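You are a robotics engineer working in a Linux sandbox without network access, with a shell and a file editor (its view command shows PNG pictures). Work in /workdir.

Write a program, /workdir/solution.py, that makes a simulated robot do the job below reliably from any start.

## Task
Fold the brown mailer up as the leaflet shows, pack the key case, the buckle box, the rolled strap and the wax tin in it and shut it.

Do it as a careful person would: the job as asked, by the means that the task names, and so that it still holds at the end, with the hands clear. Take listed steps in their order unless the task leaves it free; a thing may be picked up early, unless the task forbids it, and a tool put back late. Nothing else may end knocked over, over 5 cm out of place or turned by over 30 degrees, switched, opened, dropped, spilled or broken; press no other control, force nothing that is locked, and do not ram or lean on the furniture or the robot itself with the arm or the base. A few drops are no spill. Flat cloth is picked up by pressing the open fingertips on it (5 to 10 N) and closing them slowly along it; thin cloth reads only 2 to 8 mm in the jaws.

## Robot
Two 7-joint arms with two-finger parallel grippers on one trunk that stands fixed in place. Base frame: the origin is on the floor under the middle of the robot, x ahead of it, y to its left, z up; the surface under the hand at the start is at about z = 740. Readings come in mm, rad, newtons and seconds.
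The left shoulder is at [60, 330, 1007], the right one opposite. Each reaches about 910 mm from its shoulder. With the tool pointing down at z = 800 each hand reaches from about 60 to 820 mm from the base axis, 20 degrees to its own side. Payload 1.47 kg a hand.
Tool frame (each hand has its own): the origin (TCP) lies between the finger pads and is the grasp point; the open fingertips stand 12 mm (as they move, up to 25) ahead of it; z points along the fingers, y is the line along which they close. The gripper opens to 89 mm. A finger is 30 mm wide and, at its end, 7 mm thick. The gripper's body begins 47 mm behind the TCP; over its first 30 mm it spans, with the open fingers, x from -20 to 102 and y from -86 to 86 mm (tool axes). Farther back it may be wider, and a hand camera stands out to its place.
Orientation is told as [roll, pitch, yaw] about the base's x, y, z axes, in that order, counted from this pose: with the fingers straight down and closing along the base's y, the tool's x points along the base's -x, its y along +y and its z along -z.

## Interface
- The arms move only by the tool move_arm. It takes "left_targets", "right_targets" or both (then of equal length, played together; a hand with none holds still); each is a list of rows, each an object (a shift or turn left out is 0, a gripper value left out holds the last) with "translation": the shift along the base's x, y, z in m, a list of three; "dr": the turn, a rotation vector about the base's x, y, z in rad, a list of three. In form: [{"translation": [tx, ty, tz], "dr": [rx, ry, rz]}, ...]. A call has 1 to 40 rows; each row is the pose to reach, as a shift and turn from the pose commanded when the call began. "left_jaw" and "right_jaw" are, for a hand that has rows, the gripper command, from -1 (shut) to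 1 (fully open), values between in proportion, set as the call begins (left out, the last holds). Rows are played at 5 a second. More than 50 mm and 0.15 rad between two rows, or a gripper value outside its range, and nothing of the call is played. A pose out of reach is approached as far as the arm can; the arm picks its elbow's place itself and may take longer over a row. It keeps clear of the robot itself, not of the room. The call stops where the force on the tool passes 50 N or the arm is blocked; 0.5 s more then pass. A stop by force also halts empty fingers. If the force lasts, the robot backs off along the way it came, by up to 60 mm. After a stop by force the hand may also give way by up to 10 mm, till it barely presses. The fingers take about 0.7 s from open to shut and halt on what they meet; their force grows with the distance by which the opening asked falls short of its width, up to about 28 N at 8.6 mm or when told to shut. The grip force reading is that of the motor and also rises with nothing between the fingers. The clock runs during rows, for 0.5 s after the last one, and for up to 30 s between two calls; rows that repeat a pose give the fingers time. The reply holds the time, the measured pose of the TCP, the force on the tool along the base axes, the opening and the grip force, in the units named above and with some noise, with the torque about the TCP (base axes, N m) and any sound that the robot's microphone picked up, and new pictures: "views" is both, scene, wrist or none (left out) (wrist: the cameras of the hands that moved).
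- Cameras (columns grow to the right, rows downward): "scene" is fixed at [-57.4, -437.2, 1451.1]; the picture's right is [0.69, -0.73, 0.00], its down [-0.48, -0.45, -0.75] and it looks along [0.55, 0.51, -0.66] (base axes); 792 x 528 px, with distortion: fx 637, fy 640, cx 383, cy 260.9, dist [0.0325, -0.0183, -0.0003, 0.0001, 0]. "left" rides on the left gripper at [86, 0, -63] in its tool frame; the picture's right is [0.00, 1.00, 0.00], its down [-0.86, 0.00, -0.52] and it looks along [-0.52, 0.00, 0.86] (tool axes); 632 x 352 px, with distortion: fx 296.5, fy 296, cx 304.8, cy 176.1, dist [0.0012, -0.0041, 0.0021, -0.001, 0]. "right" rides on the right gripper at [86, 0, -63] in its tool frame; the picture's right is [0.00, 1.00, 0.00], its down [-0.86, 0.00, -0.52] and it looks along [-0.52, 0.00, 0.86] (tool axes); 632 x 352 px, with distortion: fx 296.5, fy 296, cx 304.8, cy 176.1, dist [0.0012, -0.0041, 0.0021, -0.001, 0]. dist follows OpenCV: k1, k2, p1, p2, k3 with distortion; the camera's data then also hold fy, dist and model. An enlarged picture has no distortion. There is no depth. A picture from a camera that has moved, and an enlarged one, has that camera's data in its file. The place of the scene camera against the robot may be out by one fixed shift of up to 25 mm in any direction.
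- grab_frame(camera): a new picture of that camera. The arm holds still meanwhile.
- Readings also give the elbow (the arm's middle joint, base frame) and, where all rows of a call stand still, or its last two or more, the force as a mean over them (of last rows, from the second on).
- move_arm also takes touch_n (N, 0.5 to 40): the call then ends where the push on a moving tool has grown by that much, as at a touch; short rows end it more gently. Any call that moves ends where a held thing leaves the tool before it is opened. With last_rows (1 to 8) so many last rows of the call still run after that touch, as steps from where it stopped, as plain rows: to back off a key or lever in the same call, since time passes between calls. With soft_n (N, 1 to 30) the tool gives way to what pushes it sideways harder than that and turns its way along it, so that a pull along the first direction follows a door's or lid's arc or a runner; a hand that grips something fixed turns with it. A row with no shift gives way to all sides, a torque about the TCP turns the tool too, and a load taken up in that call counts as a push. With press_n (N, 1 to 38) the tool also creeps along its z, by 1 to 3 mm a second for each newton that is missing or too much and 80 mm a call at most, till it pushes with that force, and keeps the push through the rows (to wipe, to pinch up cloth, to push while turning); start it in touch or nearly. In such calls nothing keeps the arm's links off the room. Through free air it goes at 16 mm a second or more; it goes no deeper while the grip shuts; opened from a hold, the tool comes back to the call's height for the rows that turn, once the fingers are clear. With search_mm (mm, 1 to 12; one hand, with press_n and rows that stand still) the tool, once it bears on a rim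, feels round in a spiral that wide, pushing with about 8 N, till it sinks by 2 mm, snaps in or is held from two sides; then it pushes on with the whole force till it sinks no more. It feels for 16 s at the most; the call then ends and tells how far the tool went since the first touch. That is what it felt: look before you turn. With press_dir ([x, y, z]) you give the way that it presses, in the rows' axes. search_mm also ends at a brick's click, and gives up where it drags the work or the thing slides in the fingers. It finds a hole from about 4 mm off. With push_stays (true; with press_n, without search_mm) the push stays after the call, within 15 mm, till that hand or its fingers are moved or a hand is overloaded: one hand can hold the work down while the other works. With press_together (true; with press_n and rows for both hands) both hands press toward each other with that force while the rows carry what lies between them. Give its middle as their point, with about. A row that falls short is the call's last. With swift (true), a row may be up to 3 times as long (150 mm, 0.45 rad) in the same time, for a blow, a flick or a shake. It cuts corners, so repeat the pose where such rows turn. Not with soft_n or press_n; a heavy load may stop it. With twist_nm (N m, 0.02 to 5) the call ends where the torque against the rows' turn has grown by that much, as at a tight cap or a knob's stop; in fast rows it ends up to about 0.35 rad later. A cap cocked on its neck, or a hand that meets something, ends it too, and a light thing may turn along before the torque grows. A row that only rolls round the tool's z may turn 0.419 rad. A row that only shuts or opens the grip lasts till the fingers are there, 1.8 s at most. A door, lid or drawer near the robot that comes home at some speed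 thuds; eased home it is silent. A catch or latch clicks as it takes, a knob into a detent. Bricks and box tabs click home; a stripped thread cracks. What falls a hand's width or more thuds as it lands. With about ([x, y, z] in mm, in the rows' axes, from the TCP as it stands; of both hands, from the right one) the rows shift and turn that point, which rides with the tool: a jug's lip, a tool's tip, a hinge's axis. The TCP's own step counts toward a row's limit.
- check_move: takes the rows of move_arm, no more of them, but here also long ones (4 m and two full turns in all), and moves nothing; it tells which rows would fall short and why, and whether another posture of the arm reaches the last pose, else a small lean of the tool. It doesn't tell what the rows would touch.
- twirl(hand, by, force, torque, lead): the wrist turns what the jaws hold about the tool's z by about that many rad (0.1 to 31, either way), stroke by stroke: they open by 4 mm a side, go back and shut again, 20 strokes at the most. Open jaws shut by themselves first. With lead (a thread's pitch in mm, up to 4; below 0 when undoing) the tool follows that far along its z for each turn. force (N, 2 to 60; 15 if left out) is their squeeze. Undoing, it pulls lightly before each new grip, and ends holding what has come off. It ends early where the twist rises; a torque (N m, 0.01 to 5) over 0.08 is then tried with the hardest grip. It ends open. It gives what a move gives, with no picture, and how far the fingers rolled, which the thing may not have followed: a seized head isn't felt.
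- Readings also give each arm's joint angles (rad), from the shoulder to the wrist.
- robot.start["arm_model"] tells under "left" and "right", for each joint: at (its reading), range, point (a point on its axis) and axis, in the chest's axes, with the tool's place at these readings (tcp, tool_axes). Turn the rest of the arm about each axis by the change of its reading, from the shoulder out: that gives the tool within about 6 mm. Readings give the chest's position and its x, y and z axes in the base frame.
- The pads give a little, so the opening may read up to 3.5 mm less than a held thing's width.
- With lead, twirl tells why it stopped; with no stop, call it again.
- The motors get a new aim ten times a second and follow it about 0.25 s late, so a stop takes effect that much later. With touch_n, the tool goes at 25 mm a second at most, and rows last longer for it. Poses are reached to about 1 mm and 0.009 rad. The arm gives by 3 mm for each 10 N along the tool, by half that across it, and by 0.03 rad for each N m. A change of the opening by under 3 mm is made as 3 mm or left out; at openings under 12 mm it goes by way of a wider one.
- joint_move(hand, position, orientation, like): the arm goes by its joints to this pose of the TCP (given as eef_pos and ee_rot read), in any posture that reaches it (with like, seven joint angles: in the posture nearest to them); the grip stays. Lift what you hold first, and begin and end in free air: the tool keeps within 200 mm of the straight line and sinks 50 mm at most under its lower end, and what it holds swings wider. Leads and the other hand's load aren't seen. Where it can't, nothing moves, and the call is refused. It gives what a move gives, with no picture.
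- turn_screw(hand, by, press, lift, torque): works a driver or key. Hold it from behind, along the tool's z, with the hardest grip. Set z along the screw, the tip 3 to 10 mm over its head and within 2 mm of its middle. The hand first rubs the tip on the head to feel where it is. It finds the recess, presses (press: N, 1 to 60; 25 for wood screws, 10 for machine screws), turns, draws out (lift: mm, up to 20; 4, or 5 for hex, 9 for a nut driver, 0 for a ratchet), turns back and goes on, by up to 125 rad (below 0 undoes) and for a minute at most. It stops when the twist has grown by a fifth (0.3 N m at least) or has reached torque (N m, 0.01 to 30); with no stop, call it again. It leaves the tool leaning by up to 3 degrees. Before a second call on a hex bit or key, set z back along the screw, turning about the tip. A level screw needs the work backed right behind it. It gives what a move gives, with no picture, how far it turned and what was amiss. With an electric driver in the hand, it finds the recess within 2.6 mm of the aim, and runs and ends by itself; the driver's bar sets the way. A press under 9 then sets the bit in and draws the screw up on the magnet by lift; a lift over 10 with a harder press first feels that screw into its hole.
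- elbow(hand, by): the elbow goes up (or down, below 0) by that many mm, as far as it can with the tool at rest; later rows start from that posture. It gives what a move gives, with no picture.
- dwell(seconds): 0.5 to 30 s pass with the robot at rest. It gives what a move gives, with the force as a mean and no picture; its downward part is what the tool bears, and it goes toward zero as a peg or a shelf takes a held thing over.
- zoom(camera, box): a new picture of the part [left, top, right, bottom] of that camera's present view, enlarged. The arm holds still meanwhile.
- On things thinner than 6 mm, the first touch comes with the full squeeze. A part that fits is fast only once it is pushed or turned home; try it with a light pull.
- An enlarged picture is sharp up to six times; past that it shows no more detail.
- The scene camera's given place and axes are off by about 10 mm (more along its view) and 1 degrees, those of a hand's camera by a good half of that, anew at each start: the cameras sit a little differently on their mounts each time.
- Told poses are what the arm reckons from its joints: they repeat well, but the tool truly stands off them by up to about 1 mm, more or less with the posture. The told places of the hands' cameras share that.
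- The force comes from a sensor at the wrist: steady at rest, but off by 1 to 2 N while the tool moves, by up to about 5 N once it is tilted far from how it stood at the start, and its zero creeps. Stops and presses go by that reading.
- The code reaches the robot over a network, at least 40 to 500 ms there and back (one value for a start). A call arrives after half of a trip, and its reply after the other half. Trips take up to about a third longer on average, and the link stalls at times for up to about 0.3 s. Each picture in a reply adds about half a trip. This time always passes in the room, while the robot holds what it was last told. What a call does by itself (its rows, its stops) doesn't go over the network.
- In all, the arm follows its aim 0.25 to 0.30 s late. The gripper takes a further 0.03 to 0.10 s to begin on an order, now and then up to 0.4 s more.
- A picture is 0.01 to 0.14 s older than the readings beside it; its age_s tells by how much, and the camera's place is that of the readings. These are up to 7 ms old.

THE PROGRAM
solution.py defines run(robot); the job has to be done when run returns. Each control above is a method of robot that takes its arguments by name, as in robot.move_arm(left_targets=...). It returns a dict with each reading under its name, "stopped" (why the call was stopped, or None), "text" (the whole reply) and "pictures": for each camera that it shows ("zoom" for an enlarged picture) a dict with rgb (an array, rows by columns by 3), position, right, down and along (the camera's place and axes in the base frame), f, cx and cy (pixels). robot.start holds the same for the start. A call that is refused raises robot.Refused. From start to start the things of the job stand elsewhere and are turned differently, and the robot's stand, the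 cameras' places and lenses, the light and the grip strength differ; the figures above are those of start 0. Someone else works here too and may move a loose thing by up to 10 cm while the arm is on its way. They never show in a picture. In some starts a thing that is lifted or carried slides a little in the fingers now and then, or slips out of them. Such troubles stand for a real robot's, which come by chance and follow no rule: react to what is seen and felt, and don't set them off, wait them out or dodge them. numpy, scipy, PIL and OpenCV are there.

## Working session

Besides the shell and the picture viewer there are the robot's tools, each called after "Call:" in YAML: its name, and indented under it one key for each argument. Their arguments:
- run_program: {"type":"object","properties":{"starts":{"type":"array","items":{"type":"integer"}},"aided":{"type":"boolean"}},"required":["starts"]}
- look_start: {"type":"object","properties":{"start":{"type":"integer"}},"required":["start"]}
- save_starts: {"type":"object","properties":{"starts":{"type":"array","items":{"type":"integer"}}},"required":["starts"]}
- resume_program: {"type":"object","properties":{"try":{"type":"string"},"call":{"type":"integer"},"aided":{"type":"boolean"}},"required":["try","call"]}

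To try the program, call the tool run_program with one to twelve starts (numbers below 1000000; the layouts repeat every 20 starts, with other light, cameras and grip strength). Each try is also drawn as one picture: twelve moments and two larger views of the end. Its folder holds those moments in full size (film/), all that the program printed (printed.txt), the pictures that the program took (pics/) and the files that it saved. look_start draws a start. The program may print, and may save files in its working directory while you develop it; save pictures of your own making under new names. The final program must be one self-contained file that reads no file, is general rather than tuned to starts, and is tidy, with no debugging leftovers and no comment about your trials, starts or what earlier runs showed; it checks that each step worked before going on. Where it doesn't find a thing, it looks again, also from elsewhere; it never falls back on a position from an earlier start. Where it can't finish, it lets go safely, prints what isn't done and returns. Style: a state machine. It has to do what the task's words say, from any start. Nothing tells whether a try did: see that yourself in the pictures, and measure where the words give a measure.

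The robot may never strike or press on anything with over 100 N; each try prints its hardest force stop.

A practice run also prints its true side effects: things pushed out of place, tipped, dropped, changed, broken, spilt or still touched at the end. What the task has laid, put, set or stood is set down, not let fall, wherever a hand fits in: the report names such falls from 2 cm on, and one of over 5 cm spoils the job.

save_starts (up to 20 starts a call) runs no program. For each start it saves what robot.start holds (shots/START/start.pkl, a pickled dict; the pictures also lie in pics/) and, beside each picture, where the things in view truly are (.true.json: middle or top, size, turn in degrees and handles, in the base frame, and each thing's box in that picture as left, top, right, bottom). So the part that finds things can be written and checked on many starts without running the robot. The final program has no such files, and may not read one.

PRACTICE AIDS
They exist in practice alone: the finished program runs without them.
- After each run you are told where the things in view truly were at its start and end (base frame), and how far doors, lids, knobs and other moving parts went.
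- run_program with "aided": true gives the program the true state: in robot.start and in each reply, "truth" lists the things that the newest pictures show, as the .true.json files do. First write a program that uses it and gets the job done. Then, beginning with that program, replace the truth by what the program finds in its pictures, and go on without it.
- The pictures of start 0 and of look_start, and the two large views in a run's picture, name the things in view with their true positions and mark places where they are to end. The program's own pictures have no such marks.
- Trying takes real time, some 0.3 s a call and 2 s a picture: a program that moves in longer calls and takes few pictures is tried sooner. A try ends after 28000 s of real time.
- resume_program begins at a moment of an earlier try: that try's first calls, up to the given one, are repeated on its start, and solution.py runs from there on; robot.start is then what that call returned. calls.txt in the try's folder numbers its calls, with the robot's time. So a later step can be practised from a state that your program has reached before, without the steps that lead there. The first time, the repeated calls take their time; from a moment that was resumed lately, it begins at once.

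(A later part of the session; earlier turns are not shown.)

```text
truly, at the start (base frame, mm): brown mailer middle [332.0, 289.0, 741.0], turned -91.0 degrees; key case middle [445.0, -98.0, 758.0], turned -109.0 degrees; brown mailer inside top [336.0, 289.0, 743.0], turned -91.0 degrees; buckle box middle [358.0, -66.0, 759.0], turned -109.0 degrees; rolled strap middle [328.0, -158.0, 759.0], turned -109.0 degrees; wax tin middle [413.0, -193.0, 758.0], turned -109.0 degrees; brown mailer back wall middle [428.0, 287.0, 741.0], turned to -0.0 degrees (shut 90.0, open 0.0); brown mailer lid middle [522.0, 285.0, 741.0], turned to 0.0 degrees (shut 90.0, open 0.0); brown mailer right back ear middle [424.0, 159.0, 741.0], turned to 0.0 degrees (shut 90.0, open 0.0); brown mailer right lid wing middle [521.0, 170.0, 741.0], turned to 0.0 degrees (shut 90.0, open 0.0); spares board middle [382.0, -122.0, 744.0], turned -109.0 degrees; brown mailer right outer wall middle [329.0, 154.0, 741.0], turned to 0.0 degrees (shut 90.0, open 0.0); brown mailer tuck flap middle [612.0, 283.0, 741.0], turned to -0.0 degrees (shut 90.0, open 0.0); brown mailer left lid wing middle [525.0, 401.0, 741.0], turned to 0.0 degrees (shut 90.0, open 0.0); brown mailer left back ear middle [429.0, 416.0, 741.0], turned to 0.0 degrees (shut 90.0, open 0.0); brown mailer right wall top middle [329.0, 120.0, 741.0], turned to 0.0 degrees (shut 90.0, open 0.0)
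truly, at the end (base frame, mm): brown mailer right wall top middle [528.0, 52.0, 804.0], turned to 91.6 degrees (shut 90.0, open 0.0); brown mailer left wall top middle [451.0, 237.0, 805.0], turned to 89.0 degrees (shut 90.0, open 0.0); brown mailer right lid wing middle [525.0, 59.0, 779.0], turned to 89.0 degrees (shut 90.0, open 0.0); brown mailer right outer wall middle [529.0, 49.0, 773.0], turned to 89.6 degrees (shut 90.0, open 0.0); brown mailer left lid wing middle [454.0, 230.0, 779.0], turned to 89.0 degrees (shut 90.0, open 0.0); brown mailer left outer wall middle [450.0, 240.0, 773.0], turned to 89.6 degrees (shut 90.0, open 0.0); brown mailer right inner wall middle [526.0, 55.0, 773.0], turned to 87.8 degrees (shut 90.0, open 0.0); brown mailer left inner wall middle [453.0, 234.0, 774.0], turned to 90.4 degrees (shut 90.0, open 0.0); brown mailer lid middle [490.0, 145.0, 802.0], turned to 90.9 degrees (shut 90.0, open 0.0); brown mailer front wall middle [430.0, 120.0, 773.0], turned to 89.2 degrees (shut 90.0, open 0.0); brown mailer tuck flap middle [433.0, 121.0, 772.0], turned to 88.7 degrees (shut 90.0, open 0.0); brown mailer back wall middle [548.0, 169.0, 773.0], turned to 91.2 degrees (shut 90.0, open 0.0); spares board middle [382.0, -122.0, 744.0], turned -109.0 degrees; mailer leaflet middle [893.0, 132.0, 873.0], turned -90.0 degrees
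truly, parts that move: brown mailer back wall turns from 90 (shut) to 0 (open) degrees: -0 at the start, -0 to 99.7 on the way, 91.2 at the end; brown mailer lid turns from 90 (shut) to 0 (open) degrees: 0 at the start, -17.4 to 90.9 on the way, 90.9 at the end; brown mailer right back ear turns from 90 (shut) to 0 (open) degrees: 0 at the start, -0.8 to 137.1 on the way, 89.6 at the end; brown mailer right lid wing turns from 90 (shut) to 0 (open) degrees: 0 at the start, -0.4 to 99.8 on the way, 89 at the end; brown mailer right outer wall turns from 90 (shut) to 0 (open) degrees: 0 at the start, 0 to 90.4 on the way, 89.6 at the end; brown mailer tuck flap turns from 90 (shut) to 0 (open) degrees: -0 at the start, -1.3 to 110.9 on the way, 88.7 at the end; brown mailer left lid wing turns from 90 (shut) to 0 (open) degrees: 0 at the start, 0 to 101.3 on the way, 89 at the end; brown mailer left back ear turns from 90 (shut) to 0 (open) degrees: 0 at the start, -0.8 to 137.2 on the way, 89.6 at the end
end check the box call 540 t 1057 shorts []

start 99: the program ran to its end; ended at 1234 s after 540 calls; force stops 0; side effects: none; picture: runs/069_start99/film.png
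truly, at the start (base frame, mm): brown mailer middle [550.0, 254.0, 741.0], turned -84.0 degrees; key case middle [623.0, -220.0, 758.0], turned -127.0 degrees; brown mailer inside top [554.0, 254.0, 743.0], turned -84.0 degrees; buckle box middle [550.0, -163.0, 759.0], turned -127.0 degrees; rolled strap middle [492.0, -241.0, 759.0], turned -127.0 degrees; wax tin middle [562.0, -301.0, 758.0], turned -127.0 degrees; brown mailer right front ear middle [470.0, 116.0, 741.0], turned to -0.0 degrees (shut 90.0, open 0.0); brown mailer front wall middle [455.0, 244.0, 741.0], turned to 0.0 degrees (shut 90.0, open 0.0); brown mailer right outer wall middle [564.0, 120.0, 741.0], turned to 0.0 degrees (shut 90.0, open 0.0); brown mailer right wall top middle [568.0, 85.0, 741.0], turned to 0.0 degrees (shut 90.0, open 0.0); brown mailer right inner wall middle [571.0, 51.0, 741.0], turned to 0.0 degrees (shut 90.0, open 0.0); spares board middle [555.0, -223.0, 744.0], turned -127.0 degrees; brown mailer left front ear middle [442.0, 372.0, 741.0], turned to -0.0 degrees (shut 90.0, open 0.0); brown mailer right back ear middle [657.0, 136.0, 741.0], turned to 0.0 degrees (shut 90.0, open 0.0); brown mailer back wall middle [645.0, 264.0, 741.0], turned to -0.0 degrees (shut 90.0, open 0.0); brown mailer left outer wall middle [535.0, 388.0, 741.0], turned to 0.0 degrees (shut 90.0, open 0.0)
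truly, at the end (base frame, mm): brown mailer right wall top middle [530.0, 53.0, 805.0], turned to 87.5 degrees (shut 90.0, open 0.0); brown mailer left wall top middle [452.0, 238.0, 805.0], turned to 89.0 degrees (shut 90.0, open 0.0); brown mailer right lid wing middle [527.0, 60.0, 779.0], turned to 89.0 degrees (shut 90.0, open 0.0); brown mailer left lid wing middle [454.0, 230.0, 779.0], turned to 89.0 degrees (shut 90.0, open 0.0); brown mailer right outer wall middle [532.0, 50.0, 773.0], turned to 89.6 degrees (shut 90.0, open 0.0); brown mailer left outer wall middle [450.0, 241.0, 773.0], turned to 89.6 degrees (shut 90.0, open 0.0); brown mailer right inner wall middle [529.0, 57.0, 774.0], turned to 91.8 degrees (shut 90.0, open 0.0); brown mailer left inner wall middle [453.0, 234.0, 774.0], turned to 90.4 degrees (shut 90.0, open 0.0); brown mailer lid middle [491.0, 146.0, 803.0], turned to 90.6 degrees (shut 90.0, open 0.0); brown mailer tuck flap middle [434.0, 121.0, 772.0], turned to 89.0 degrees (shut 90.0, open 0.0); brown mailer front wall middle [432.0, 120.0, 773.0], turned to 89.1 degrees (shut 90.0, open 0.0); brown mailer back wall middle [549.0, 170.0, 773.0], turned to 91.2 degrees (shut 90.0, open 0.0); spares board middle [555.0, -223.0, 744.0], turned -127.0 degrees
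truly, parts that move: brown mailer right front ear turns from 90 (shut) to 0 (open) degrees: -0 at the start, -32.4 to 140 on the way, 89.6 at the end; brown mailer front wall turns from 90 (shut) to 0 (open) degrees: 0 at the start, 0 to 149.4 on the way, 89.1 at the end; brown mailer right outer wall turns from 90 (shut) to 0 (open) degrees: 0 at the start, 0 to 90.4 on the way, 89.6 at the end; brown mailer right wall top turns from 90 (shut) to 0 (open) degrees: 0 at the start, -0.7 to 99.4 on the way, 87.5 at the end; brown mailer right inner wall turns from 90 (shut) to 0 (open) degrees: 0 at the start, -0.1 to 109.4 on the way, 91.8 at the end; brown mailer left front ear turns from 90 (shut) to 0 (open) degrees: -0 at the start, -32.4 to 140.5 on the way, 89.6 at the end; brown mailer right back ear turns from 90 (shut) to 0 (open) degrees: 0 at the start, -1 to 137.5 on the way, 89.6 at the end; brown mailer back wall turns from 90 (shut) to 0 (open) degrees: -0 at the start, -0 to 99.9 on the way, 91.2 at the end
end check the box call 540 t 1234 shorts []
```

```bash
cd /workdir; ls; wc -l src/*.py; ls runs | tail -30
```

```text
dev
fake
old
pics
runs
shots
solution.py
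src
start0
  186 src/a_geom.py
  189 src/b_arms.py
  351 src/c_vision.py
  191 src/d_poses.py
  653 src/e_job.py
    4 src/f_main.py
 1574 total
060_start46
061_start46
062_start60
062_start61
062_start64
062_start67
062_start68
062_start69
062_start72
062_start73
062_start74
062_start75
062_start76
062_start77
063_start61
064_start61
065_start61
066_start61
067_start61
068_start61
069_start81
069_start82
069_start83
069_start85
069_start86
069_start87
069_start89
069_start90
069_start98
069_start99
```

```bash
cd /workdir; cat src/a_geom.py src/b_arms.py
```

```text
import re
from collections import Counter, namedtuple
from functools import cached_property, lru_cache, partial

import cv2
import numpy as np
from scipy.spatial.transform import Rotation

# ---------------------------------------------------------------- geometry
# Lengths are in mm and angles in degrees unless a name says otherwise.

X, Y, Z = np.eye(3)
LEFT, RIGHT = 1, -1
HAND = {LEFT: "left", RIGHT: "right"}
TOOL_DOWN = np.diag([-1.0, 1.0, -1.0])
TABLE = 740.0


def vec(*values):
    return np.array(values, float)


def unit(v):
    return np.asarray(v, float) / np.linalg.norm(v)


def cos(degrees):
    return np.cos(np.radians(degrees))


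def sin(degrees):
    return np.sin(np.radians(degrees))


def turn(axis, degrees):
    return cv2.Rodrigues(unit(axis) * np.radians(degrees))[0]


def lean(towards, degrees):
    """The vertical, leaned over towards a level direction."""
    return Z * cos(degrees) + unit(towards) * sin(degrees)


def sweep(first, last, step):
    """Evenly spaced values after `first`, up to and including `last`."""
    return np.linspace(first, last, max(1, int(np.ceil(abs(last - first) / step))) + 1)[1:]


class Pose:
    """A rigid transform."""

    def __init__(self, p=(0, 0, 0), R=np.eye(3)):
        self.p, self.R = np.array(p, float), R

    def __matmul__(self, other):
        return Pose(self.p + self.R @ other.p, self.R @ other.R)

    def __call__(self, points):
        return np.asarray(points, float) @ self.R.T + self.p

    def __add__(self, shift):
        return Pose(self.p + shift, self.R)

    def __sub__(self, shift):
        return Pose(self.p - shift, self.R)

    def inverse(self):
        return Pose(-self.R.T @ self.p, self.R.T)

    def towards(self, other, part):
        R = Rotation.from_rotvec(part * Rotation.from_matrix(other.R @ self.R.T).as_rotvec()).as_matrix()
        return Pose(self.p + part * (other.p - self.p), R @ self.R)

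    @property
    def yaw(self):
        return np.degrees(np.arctan2(self.R[1, 0], self.R[0, 0]))


def level_pose(x, y, z, yaw):
    return Pose((x, y, z), turn(Z, yaw))


def tip_reach(opening):
    """How far the fingertips stand ahead of the TCP."""
    return np.interp(opening, [0, 20, 30, 45, 60, 70, 80, 89], [24.6, 25.4, 25.1, 23.7, 21.2, 18.9, 15.8, 12.2])


def finger_corners(opening):
    """The corners of either finger, in the tool's frame."""
    return [[(x, way * (opening / 2 + y), z) for x in (-17, 17) for y in (-1, 14) for z in (tip_reach(opening), -30)]
            for way in (1, -1)]


def fingers(point, back, camera, opening=0, finger=None):
    """The tool pose with the fingertips at `point`, the wrist towards `back` and the camera towards `camera`.

    `point` is midway between the tips or, where `finger` gives a direction, the inner edge of the tip on that side.
    """
    z = -unit(back)
    x = unit(camera - (camera @ z) * z)
    y = np.cross(z, x)
    across = 0 if finger is None else np.sign(finger @ y) * opening / 2
    return Pose(point - y * across - z * tip_reach(opening), np.column_stack([x, y, z]))


def viewing(target, back, camera, distance):
    """The tool pose whose camera looks at `target` from `distance` towards `back`, on the hand's side `camera`."""
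    eye = fingers(target, back, camera).R
    R = eye @ turn(Y, 31.2)
    return Pose(target - eye[:, 2] * distance - R @ vec(86, 0, -63), R)


# ---------------------------------------------------------------- the mailer
# Its frame lies on the table under the middle of its floor, X towards the lid and Y to the left.

CARD = 3.0


def both_sides(half):
    return half + [(x, -y) for x, y in reversed(half)]


def blank_panels():
    """name: (parent, outward direction, distance of the crease from the middle, outline in the flat blank)"""
    panels = {
        "floor": (None, None, 0, both_sides([(-64, 103), (64, 103)])),
        "front": ("floor", -X, 64, both_sides([(-64, 99.7), (-126.3, 99.7), (-126.3, 11), (-119, 7.8), (-115.5, 1)])),
        "back": ("floor", X, 64, both_sides([(64, 99.7), (127, 99.7)])),
        "lid": ("back", X, 127, both_sides([(127, 92), (252, 92)])),
        "tuck": ("lid", X, 252, both_sides([(252, 87), (286, 87), (294.5, 85.3), (301.5, 80.5), (306.3, 73.5),
                                            (308, 65)])),
    }
    ear = [(66.5, 100), (66.5, 156), (70, 159.5), (108.7, 159.4), (122.4, 134.2), (124.5, 100)]
    wing = [(128.5, 92), (131, 100), (135.3, 109.2), (142.6, 118.4), (152.7, 127.4), (165.6, 136.2), (182, 145.5),
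            (225.4, 145.5), (244.5, 92)]
    inner = [(61, 173), (58, 233.5), (46, 233.5), (44.5, 236), (22.5, 236), (21, 233.5)]
    for side, name in HAND.items():
        def flap(parent, crease, outline, way=1):
            return parent, side * Y, crease, [(x * way, y * side) for x, y in outline]
        panels[name + " front ear"] = flap("front", 100, ear, -1)
        panels[name + " back ear"] = flap("back", 100, ear)
        panels[name + " wing"] = flap("lid", 92, wing)
        panels[name + " outer"] = flap("floor", 103, [(-65, 103), (-65, 166), (65, 166), (65, 103)])
        panels[name + " top"] = flap(name + " outer", 166, [(-61, 166), (-61, 173), (61, 173), (61, 166)])
        panels[name + " inner"] = flap(name + " top", 173, inner + [(-x, y) for x, y in reversed(inner)])
    return panels


PANELS = blank_panels()


def folded(name, angles):
    """Where a panel's points go, from their place in the flat blank, with the creases at these angles."""
    parent, outward, crease, _ = PANELS[name]
    if parent is None:
        return Pose()
    R = turn(vec(outward[1], -outward[0], 0), angles.get(name, 0.0))
    pivot = outward * crease + Z * CARD / 2
    return folded(parent, angles) @ Pose(pivot - R @ pivot, R)


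# ---------------------------------------------------------------- the goods
# radius: of the corners; rims: (height, inset) of the rims of the coloured part; spot: where it is lowered into the box
# (x, y, yaw); end: where it is then slid to, clear of the tuck and where the open hand would not fit (x, y);
# grip: the fingertips' height.

BOARD = TABLE + 9
Good = namedtuple("Good", "length width radius rims spot end grip colour")
GOODS = {
    "key case": Good(75, 50, 8, ((3, 1.5), (12, 0), (19, 4)), (15, -26, 0), (15, -58), 4,
                     lambda v: ((v.red > 16) | (v.warmth > 60)) & (v.red < 34) & (v.yellow > 3) & (v.yellow < 20)),
    "buckle box": Good(60, 40, 2, ((4, 0), (20, 0)), (-15, 30, 0), (-15, 63), 4,
                       lambda v: (abs(v.red) < 3) & (abs(v.yellow - 1.5) < 4) & (v.light > 0.8)),
    "rolled strap": Good(52, 52, 26, ((1, 0), (20, 0)), (28, 14, -20), (28, 14), 4,
                         lambda v: (v.red > 25) & (v.yellow < 2)),
    "wax tin": Good(44, 44, 22, ((11, 1), (18, 1)), (-24, 5, 0), (-15, 5), 8,
                    lambda v: (v.yellow > 2) & ((v.yellow - v.red > 23) & (v.red < -12) | (v.red * v.light < -16)
                                                | (v.red < -4) & (v.light > 1.65))),
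}


def rims(good):
    """Points round the coloured part of a thing, in its own frame."""
    ring = np.array([(cos(a), sin(a), 0) for a in np.arange(7.5, 360, 15)])
    centres = np.sign(ring) * (vec(good.length, good.width, 0) / 2 - good.radius)
    return np.vstack([centres + ring * (good.radius - inset) + Z * height for height, inset in good.rims])

# ---------------------------------------------------------------- the arms


class Trouble(Exception):
    """A step did not work."""


def tool_pose(reply, side):
    R = Rotation.from_euler("xyz", reply[HAND[side] + "_ee_rot"]).as_matrix()
    return Pose(reply[HAND[side] + "_eef_pos"], R @ TOOL_DOWN)


class ArmModel:
    """One arm's kinematics, used to ask for a posture with the elbow upright."""

    def __init__(self, start, side):
        model = start["arm_model"][HAND[side]]
        chest = Pose(start["chest position"], np.array(start["chest axes"], float).T)
        self.at, self.range = np.array(model["at"]), np.array(model["range"])
        self.range[3, 0] = 0.3  # never quite stretched
        self.points, self.axes = chest(model["point"]), np.array(model["axis"]) @ chest.R.T
        self.axes /= np.linalg.norm(self.axes, axis=1)[:, None]
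        self.tool = chest @ Pose(model["tcp"], Rotation.from_matrix(np.array(model["tool_axes"]).T).as_matrix())

    def forward(self, joints):
        """The tool's pose and its Jacobian (lengths in units of 300 mm)."""
        moved, points, axes = Pose(), [], []
        turns = Rotation.from_rotvec(self.axes * (joints - self.at)[:, None]).as_matrix()
        for point, axis, R in zip(self.points, self.axes, turns):
            points.append(moved(point))
            axes.append(moved.R @ axis)
            moved = moved @ Pose(point - R @ point, R)
        tool = moved @ self.tool
        return tool, np.hstack([np.cross(axes, tool.p - np.array(points)) / 300, axes]).T

    @staticmethod
    def strain(joints):
        """How far each joint is from where it leaves the arm most freedom."""
        return joints * vec(0, 0, 0.7, 0, 0.3, 0, 0) + 2 * np.eye(7)[6] * (joints[6] - np.clip(joints[6], -2.2, 2.2))

    def solve(self, goal, joints, relax=0):
        """The joints that reach `goal`, after `relax` steps of easing the posture, and by how much they miss it."""
        for count in range(relax + 8):
            tool, J = self.forward(joints)
            error = np.append((goal.p - tool.p) / 300, Rotation.from_matrix(goal.R @ tool.R.T).as_rotvec())
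            inverse = J.T @ np.linalg.inv(J @ J.T + 1e-4 * np.eye(6))
            change = inverse @ error - (count < relax) * 0.6 * (np.eye(7) - inverse @ J) @ self.strain(joints)
            joints = np.clip(joints + change * min(1, 0.4 / (np.abs(change).max() + 1e-9)),
                             self.range[:, 0] + 0.05, self.range[:, 1] - 0.05)
        return joints, 300 * np.linalg.norm(error)

    def posture(self, pose, then):
        """Joints for `pose` from which a straight move to `then` ends in an easy posture."""
        found = [self.solve(then, vec(0.6, 0.1, 0, 1.6, 0, 1.3, roll), 50) for roll in (-2.5, 0, 2.5)]
        joints = min(found, key=lambda f: f[1] + np.abs(self.strain(f[0])).sum())[0]
        for part in sweep(0, 1, 0.125):
            joints = self.solve(then.towards(pose, part), joints)[0]
        return joints


class Arms:
    """Moves the hands. Poses and forces are told in `frame`, which follows the mailer."""

    ROWS = 40
    MOST_LAG = 24  # an arm that yields much more than this counts as blocked
    JOINT_GIVE = vec(0.9, 0.85, 1.45, 1.3, 0.5, 1.5, 4) / 1000  # rad per N m

    def __init__(self, robot):
        self.robot = robot
        self.last = robot.start
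        self.frame = Pose()
        self.aim = {side: self.pose(side) for side in HAND}
        self.model = {side: ArmModel(robot.start, side) for side in HAND}

    def reframe(self, frame):
        self.aim = {side: frame.inverse() @ self.frame @ pose for side, pose in self.aim.items()}
        self.frame = frame

    def read(self, side, name):
        return self.last[f"{HAND[side]}_{name}"]

    def pose(self, side):
        return self.frame.inverse() @ tool_pose(self.last, side)

    def force(self, side):
        return np.array(self.last.get(f"{HAND[side]}_mean force", self.read(side, "force"))) @ self.frame.R

    def opening(self, side):
        return self.read(side, "gripper_width")

    def settle(self, side):
        """Takes the measured pose for the commanded one; right where the hand bears no load."""
        self.aim[side] = self.pose(side)

    def bearing(self, side, pose, force):
        """The pose to command so that the yielding arm stands at `pose` with its fingertips exerting `force`."""
        along = pose.R[:, 2]
        J = self.model[side].forward(np.array(self.read(side, "joint angles")))[1]
        J = np.vstack([0.3 * self.frame.R.T @ J[:3], self.frame.R.T @ J[3:]])
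        give = J @ (self.JOINT_GIVE * (J.T @ np.append(force, np.cross(0.024 * along, force))))
        shift = 1000 * give[:3] + 0.14 * force + 0.16 * along * (along @ force)
        return Pose(pose.p + shift, Rotation.from_rotvec(give[3:]).as_matrix() @ pose.R)

    def press(self, side, pose, force):
        """Sets the fingertips down at `pose` from just above it and makes them exert `force`."""
        self.move({side: [pose + Z * 12, pose + Z * 3]}, hold=1)
        force = force * min(1, self.MOST_LAG / (np.linalg.norm(self.bearing(side, pose, force).p - pose.p) + 1e-9))
        free = self.force(side)
        self.move({side: self.bearing(side, pose, 0.8 * force)}, step=5, hold=1)
        self.move({side: self.bearing(side, self.aim[side], force + self.force(side) - free)}, step=5, hold=1)
        if (free - self.force(side)) @ force < 0.4 * force @ force:
            raise Trouble(f"the {HAND[side]} hand found nothing to press on")

    def grip(self, sides, thinnest, thickest):
        """Shuts the fingers and checks what is between them."""
        self.move({side: self.aim[side] for side in sides}, dict.fromkeys(sides, 0), hold=3)
        for side in sides:
            if not thinnest < self.opening(side) < thickest:
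                raise Trouble(f"the {HAND[side]} hand holds {self.opening(side):.1f} mm")

    def open(self, side, opening):
        self.move({side: self.aim[side]}, {side: opening}, hold=2)

    def dwell(self, seconds):
        self.last = self.robot.dwell(seconds=seconds)

    def swing_to(self, side, pose, then):
        """Goes to a pose in free air by the joints, in a posture fit for working at `then`."""
        pose, then = self.frame @ pose, self.frame @ then
        self.last = self.robot.joint_move(
            hand=HAND[side], position=pose.p.tolist(), like=self.model[side].posture(pose, then).tolist(),
            orientation=Rotation.from_matrix(pose.R @ TOOL_DOWN).as_euler("xyz").tolist())
        self.settle(side)

    def move(self, ways, jaws=None, step=40.0, hold=0, carrying=False, **options):
        """Plays `ways` (side: a pose, or a list of poses) with rows of at most `step` mm and `hold` rows at rest."""
        ways = {side: way if isinstance(way, list) else [way] for side, way in ways.items()}
        rows = {side: [] for side in ways}
        at = {side: self.aim[side] for side in ways}
        legs = max(map(len, ways.values()))
        for leg in range(legs):
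            goal = {side: way[min(leg, len(way) - 1)] for side, way in ways.items()}
            need = [max(np.linalg.norm(goal[side].p - at[side].p) / step,
                        Rotation.from_matrix(goal[side].R @ at[side].R.T).magnitude() / 0.14) for side in ways]
            count = max(1, int(np.ceil(max(need) - 1e-6)))
            pause = count > 1 and step > 20 and leg + 1 < legs  # lets the lagging arm reach a corner
            for side in ways:
                rows[side] += [at[side].towards(goal[side], (row + 1) / count) for row in range(count)]
                rows[side] += [goal[side]] * pause
            at = goal
        for side in ways:
            rows[side] += [at[side]] * hold
        first, count = 0, len(rows[side])
        while first < count:
            aims = dict(self.aim)
            self.play({side: way[first:first + self.ROWS] for side, way in rows.items()}, jaws or {}, options)
            stopped = self.last["stopped"]
            if stopped and "held thing left" in stopped and not carrying:
                # Card that brushed both fingers was taken for a load: take up the rows and the pushes again.
                first += int(re.search(r"row (\d+)", stopped).group(1)) - 1
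                for side in HAND:
                    way = rows.get(side, [aims[side]] * count)
                    rows[side] = [self.aim[side].towards(way[first], part / 4) for part in (1, 2, 3)] + way[first:]
                first, count = 0, len(rows[side])
            elif stopped:
                break
            else:
                first += self.ROWS

    def play(self, rows, jaws, options):
        call = dict(options)
        for side, way in rows.items():
            start = self.aim[side]
            call[HAND[side] + "_targets"] = [
                {"translation": (self.frame.R @ (pose.p - start.p) / 1000).tolist(),
                 "dr": (self.frame.R @ Rotation.from_matrix(pose.R @ start.R.T).as_rotvec()).tolist()} for pose in way]
            if side in jaws:
                call[HAND[side] + "_jaw"] = float(np.clip(jaws[side] / 44.5 - 1, -1, 1))
        self.last = self.robot.move_arm(**call)
        for side, way in rows.items():
            self.aim[side] = way[-1]
            short = f"{HAND[side]} hand out of reach" in self.last["text"]
            if short and np.linalg.norm(self.pose(side).p - way[-1].p) > 2:
                self.settle(side)
        if self.last["stopped"]:
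            for side in HAND:
                self.settle(side)
```

```bash
cd /workdir; cat src/d_poses.py src/f_main.py
```

```text
# ---------------------------------------------------------------- where the hands go
# Tool poses in the mailer's frame. `angle` is that of the crease being folded.

PRY_OPENING = 60


def lowest(pose):
    """The height of the lowest corner of the closed fingertips."""
    return pose([(a * x, b * y, tip_reach(0) - z) for a in (1, -1) for b in (1, -1)
                 for x, y, z in ((15.5, 7, 0), (8.5, 13, 8))])[:, 2].min()


def standing(x, y, towards, tilt, camera):
    """Closed fingers that stand on the flat card."""
    pose = fingers(vec(x, y, 0), lean(towards, tilt), camera)
    return pose + Z * (CARD - lowest(pose))


def touching(panel, point, back, camera):
    """Closed fingers whose tips touch the outside of a panel at a point of the blank."""
    pose = fingers(panel(point), back, camera)
    across = pose.R[:, :2]
    return pose - across @ (vec(15.5, 8) * np.tanh(3 * panel.R[:, 2] @ across))


def above(pose, height=130):
    return pose + Z * max(0, height - pose.p[2])


def aside(side, pose):
    """Where a hand that is turned like `pose` is well clear of the mailer."""
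    return Pose((-30, side * 270, above(pose).p[2] + 40), pose.R)


def post(side):
    """From where a hand's camera sees the whole mailer."""
    return viewing(vec(20, 0, 20), lean(vec(-0.15, side, 0), 40), side * Y, 440)


def in_notch(side, gap, height):
    """Closed fingers in one of two opposite notches of the flat blank."""
    return fingers(vec(side * (80.5 + gap), side * (166.5 + gap), height), Z, X)


def on_floor(side):
    return standing(-3, side * 50, side * Y, 20, side * Y)


def at_wing_edge(angle, radius=171, under=0, tilt=6):
    """One finger at the far edge of the left wing, which lifts the lid and the back wall, or `under` mm past it."""
    slant = turn(Z, np.degrees(np.arctan(0.355 * max(cos(angle), 0))))
    point = vec(64 + radius * cos(angle) + 1.5 * sin(angle), 116, 1.5 + radius * sin(angle) - 1.5 * cos(angle))
    back = turn(X, -np.interp(angle, [20, 70], [0, 15])) @ lean(slant @ X, tilt)
    return fingers(point - back * under, back, slant @ Y, PRY_OPENING, slant @ X)


def behind_lid(angle, radius=170):
    """The same finger wedged under the wing's edge."""
    return at_wing_edge(angle, radius, np.interp(angle, [1, 8.5, 20, 100], [0, 22, 22, 16]),
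                        np.interp(angle, [10, 40, 90, 150], [22, 15, 6, 14]))


def at_front_edge(angle, radius=62, under=0, tilt=7):
    """One finger at the free edge of the front wall, or `under` mm past it."""
    wall = vec(-cos(angle), 0, sin(angle))
    point = vec(-64, 62, 1.5) + wall * radius - 1.5 * vec(sin(angle), 0, cos(angle))
    back = turn(X, np.interp(angle, [30, 90], [0, 10])) @ lean(-X, tilt)
    return fingers(point - (back if angle < 90 + tilt else wall) * under, back, -Y, PRY_OPENING, -X)


def on_front_wall(angle):
    return touching(folded("front", {"front": angle}), vec(-117, 62, 0), turn(X, 10) @ lean(-X, 20), -Y)


def on_ear(side, wall, wall_angle, angle, radius=42, gap=0):
    ear, back = f"{HAND[side]} {wall} ear", wall == "back"
    panel = folded(ear, {wall: wall_angle, ear: angle})
    out = turn(Z, side * back * np.interp(angle, [-20, 40, 130], [-20, 0, 32])) @ (side * Y)
    point = vec(76 if back else -82, side * (100 + radius), -gap)
    pose = touching(panel, point, lean(out, 33), out)
    pose.p[2] = fingers(panel(point), lean(out, 33), out).p[2]
    return pose + Z * max(0, 7 - lowest(pose))


def over_ear(side, wall, angle, gap=0):
    """Closed fingers on the upper edge of an ear that is folded in; pressing it down draws its wall upright."""
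    ear, way = f"{HAND[side]} {wall} ear", 1 if wall == "back" else -1
    point = folded(ear, {wall: angle, ear: 84})(vec(way * (117.5 + gap), side * 142.5, 1.5))
    return fingers(point, lean(-X, 18), side * Y) + Z * (2.5 if wall == "back" else 4)


def astride_front(side):
    """Fingers that pinch the front wall, right down to the floor."""
    return fingers(vec(-64.3, side * 57, 4.5), turn(Y, -5) @ lean(-side * Y, 6), -side * Y)


def at_side_edge(side, angle):
    """Closed fingers at the front edge of a side flap."""
    return fingers(vec(-75.5, side * (103 + 102 * cos(angle)), 102 * sin(angle)), Z, X)


def across_side(side, out, height, tilt=0, opening=0, finger=None, pitch=17):
    """Fingers that close across a side wall."""
    return fingers(vec(-30, side * out, height), turn(X, -side * tilt) @ lean(-X, pitch), X, opening, finger)


def under_side(side, angle, radius=113):
    return across_side(side, 107 + radius * cos(angle) + 9 * sin(angle), 1.5 + radius * sin(angle) - 9 * cos(angle),
                       35, 0, -side * Y, np.interp(angle, [20, 70], [0, 17]))


def rolling(side, angle, opening, tilt, outer=86):
    """Open fingers, the inner one on the inner wall, which has been rolled over by `angle`."""
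    name, half = HAND[side], (angle + 90 - outer) / 2
    panel = folded(name + " inner", {name + " outer": outer, name + " top": half, name + " inner": half})
    R, normal = across_side(side, 0, 0, tilt).R, panel.R[:, 2]
    inward = R[:, 1] * np.sign(R[:, 1] @ (-side * Y))
    point = panel(vec(0, side * 219, -15.5 * abs(R[:, 0] @ normal) - max(0, 7 * inward @ normal)))
    return across_side(side, side * point[1], point[2], tilt, opening, -side * Y)


def on_side_wall(side):
    return fingers(vec(-35, side * 99.5, 68.5), lean(-X, 10), side * Y)


def before_lid(angle):
    """Closed fingers at the inside of the upright lid."""
    return fingers(lid_panel("lid", angle)(vec(272, -50, CARD + 7)), lean(-X, 35), -Y)


def on_good(good):
    """The grip on a thing, in its own frame; it leans away from the lid the more, the nearer the thing goes to it."""
    pitch = np.interp(good.spot[0], [-10, 27], [0, 17])
    return fingers(vec(0, 0, good.grip + 15.5 * sin(pitch)), lean(-X, pitch), -X, good.width)


def beside_good(good, y, height):
    """Fingers that push a thing along the box's floor, when its middle is at `y`."""
    pitch = np.interp(good.end[0], [-15, 15], [0, 12])
    y -= np.sign(good.end[1]) * (good.width / 2 + 15.5)
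    return fingers(vec(good.end[0], y, height + 15 * sin(pitch)), lean(-X, pitch), Y, 16)


def lid_panel(name, lid, angle=0):
    return folded(name, {name: angle, "back": 89.6, "lid": lid})


def on_wing(side, angle, lid=0, tilt=2, out=0):
    back = X * cos(tilt) + side * Y * sin(tilt)
    return lid_panel(HAND[side] + " wing", lid, angle) @ fingers(vec(213, side * 125, 1.5) + back * out, back, -side * Y)


def on_lid(angle, radius, y, gap=0):
    back = lean(X, np.interp(angle, [45, 70], [15, 0]))
    return touching(lid_panel("lid", angle), vec(127 + radius, y, -gap), back, -Y)


def behind_box(gap=0):
    return fingers(vec(80.5 + gap, -25, 42), turn(X, -33) @ lean(X, 12), X, 56)


def on_tuck(lid, angle, out=0):
    """Fingers that pinch the tuck from its right end."""
    return lid_panel("tuck", lid, angle) @ fingers(vec(293, -62 - out, 1.5), -Y, -X)


def astride_tuck(lid, angle, radius, opening=54):
    """Open fingers astride the tuck's crease: one tip on the tuck at `radius`, the other on the lid."""
    extra = CARD / 2 * np.tan(np.radians(angle / 2))
    along = np.sqrt(opening ** 2 - ((radius + extra) * sin(angle)) ** 2) - (radius + extra) * cos(angle) - extra
    front = lid_panel("tuck", lid, angle)(vec(252 + radius, -25, 0))
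    rear = lid_panel("lid", lid)(vec(252 - along, -25, 0))
    return fingers((front + rear) / 2, np.cross(rear - front, Y), -Y, opening)


# Where the mailer is worked on: the place wished for (x, y, yaw), how readily it yields below and above that, the
# points that sweep the table on the way there, those that need free room there and those that must be over the table.
Station = namedtuple("Station", "place below above sweeps needs on_table")


def station(place, below, above, panels, hands, on_table):
    sweeps = np.vstack([RIMS[name][0] for name in PANELS if any(word in name for word in panels)])
    hands, on_table = (np.array([(x, y, 0) for x, y in points], float) for points in (hands, on_table))
    return Station(vec(*place), vec(*below), vec(*above), sweeps, np.vstack([sweeps, hands]), on_table)


FOR_WALLS = station((440, 205, 18), (6, 14, 2), (20, 12, 2), PANELS, [(265, 130), (250, 160)], [(-130, 45), (-130, 80)])
FOR_SIDES = station((470, 210, 18), (8, 10, 1.5), (8, 6, 1.5), ("floor", "outer", "inner"),
                    both_sides([(-50, 255), (-10, 255), (-100, 195), (-100, 215)]), both_sides([(-85, 205)]))
FOR_LID = station((500, 150, 22), (8, 6, 1), (6, 6, 1), ("floor",), both_sides([(210, 60)]), both_sides([(-64, 103)]))


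def run(robot):
    Job(robot).run()
```

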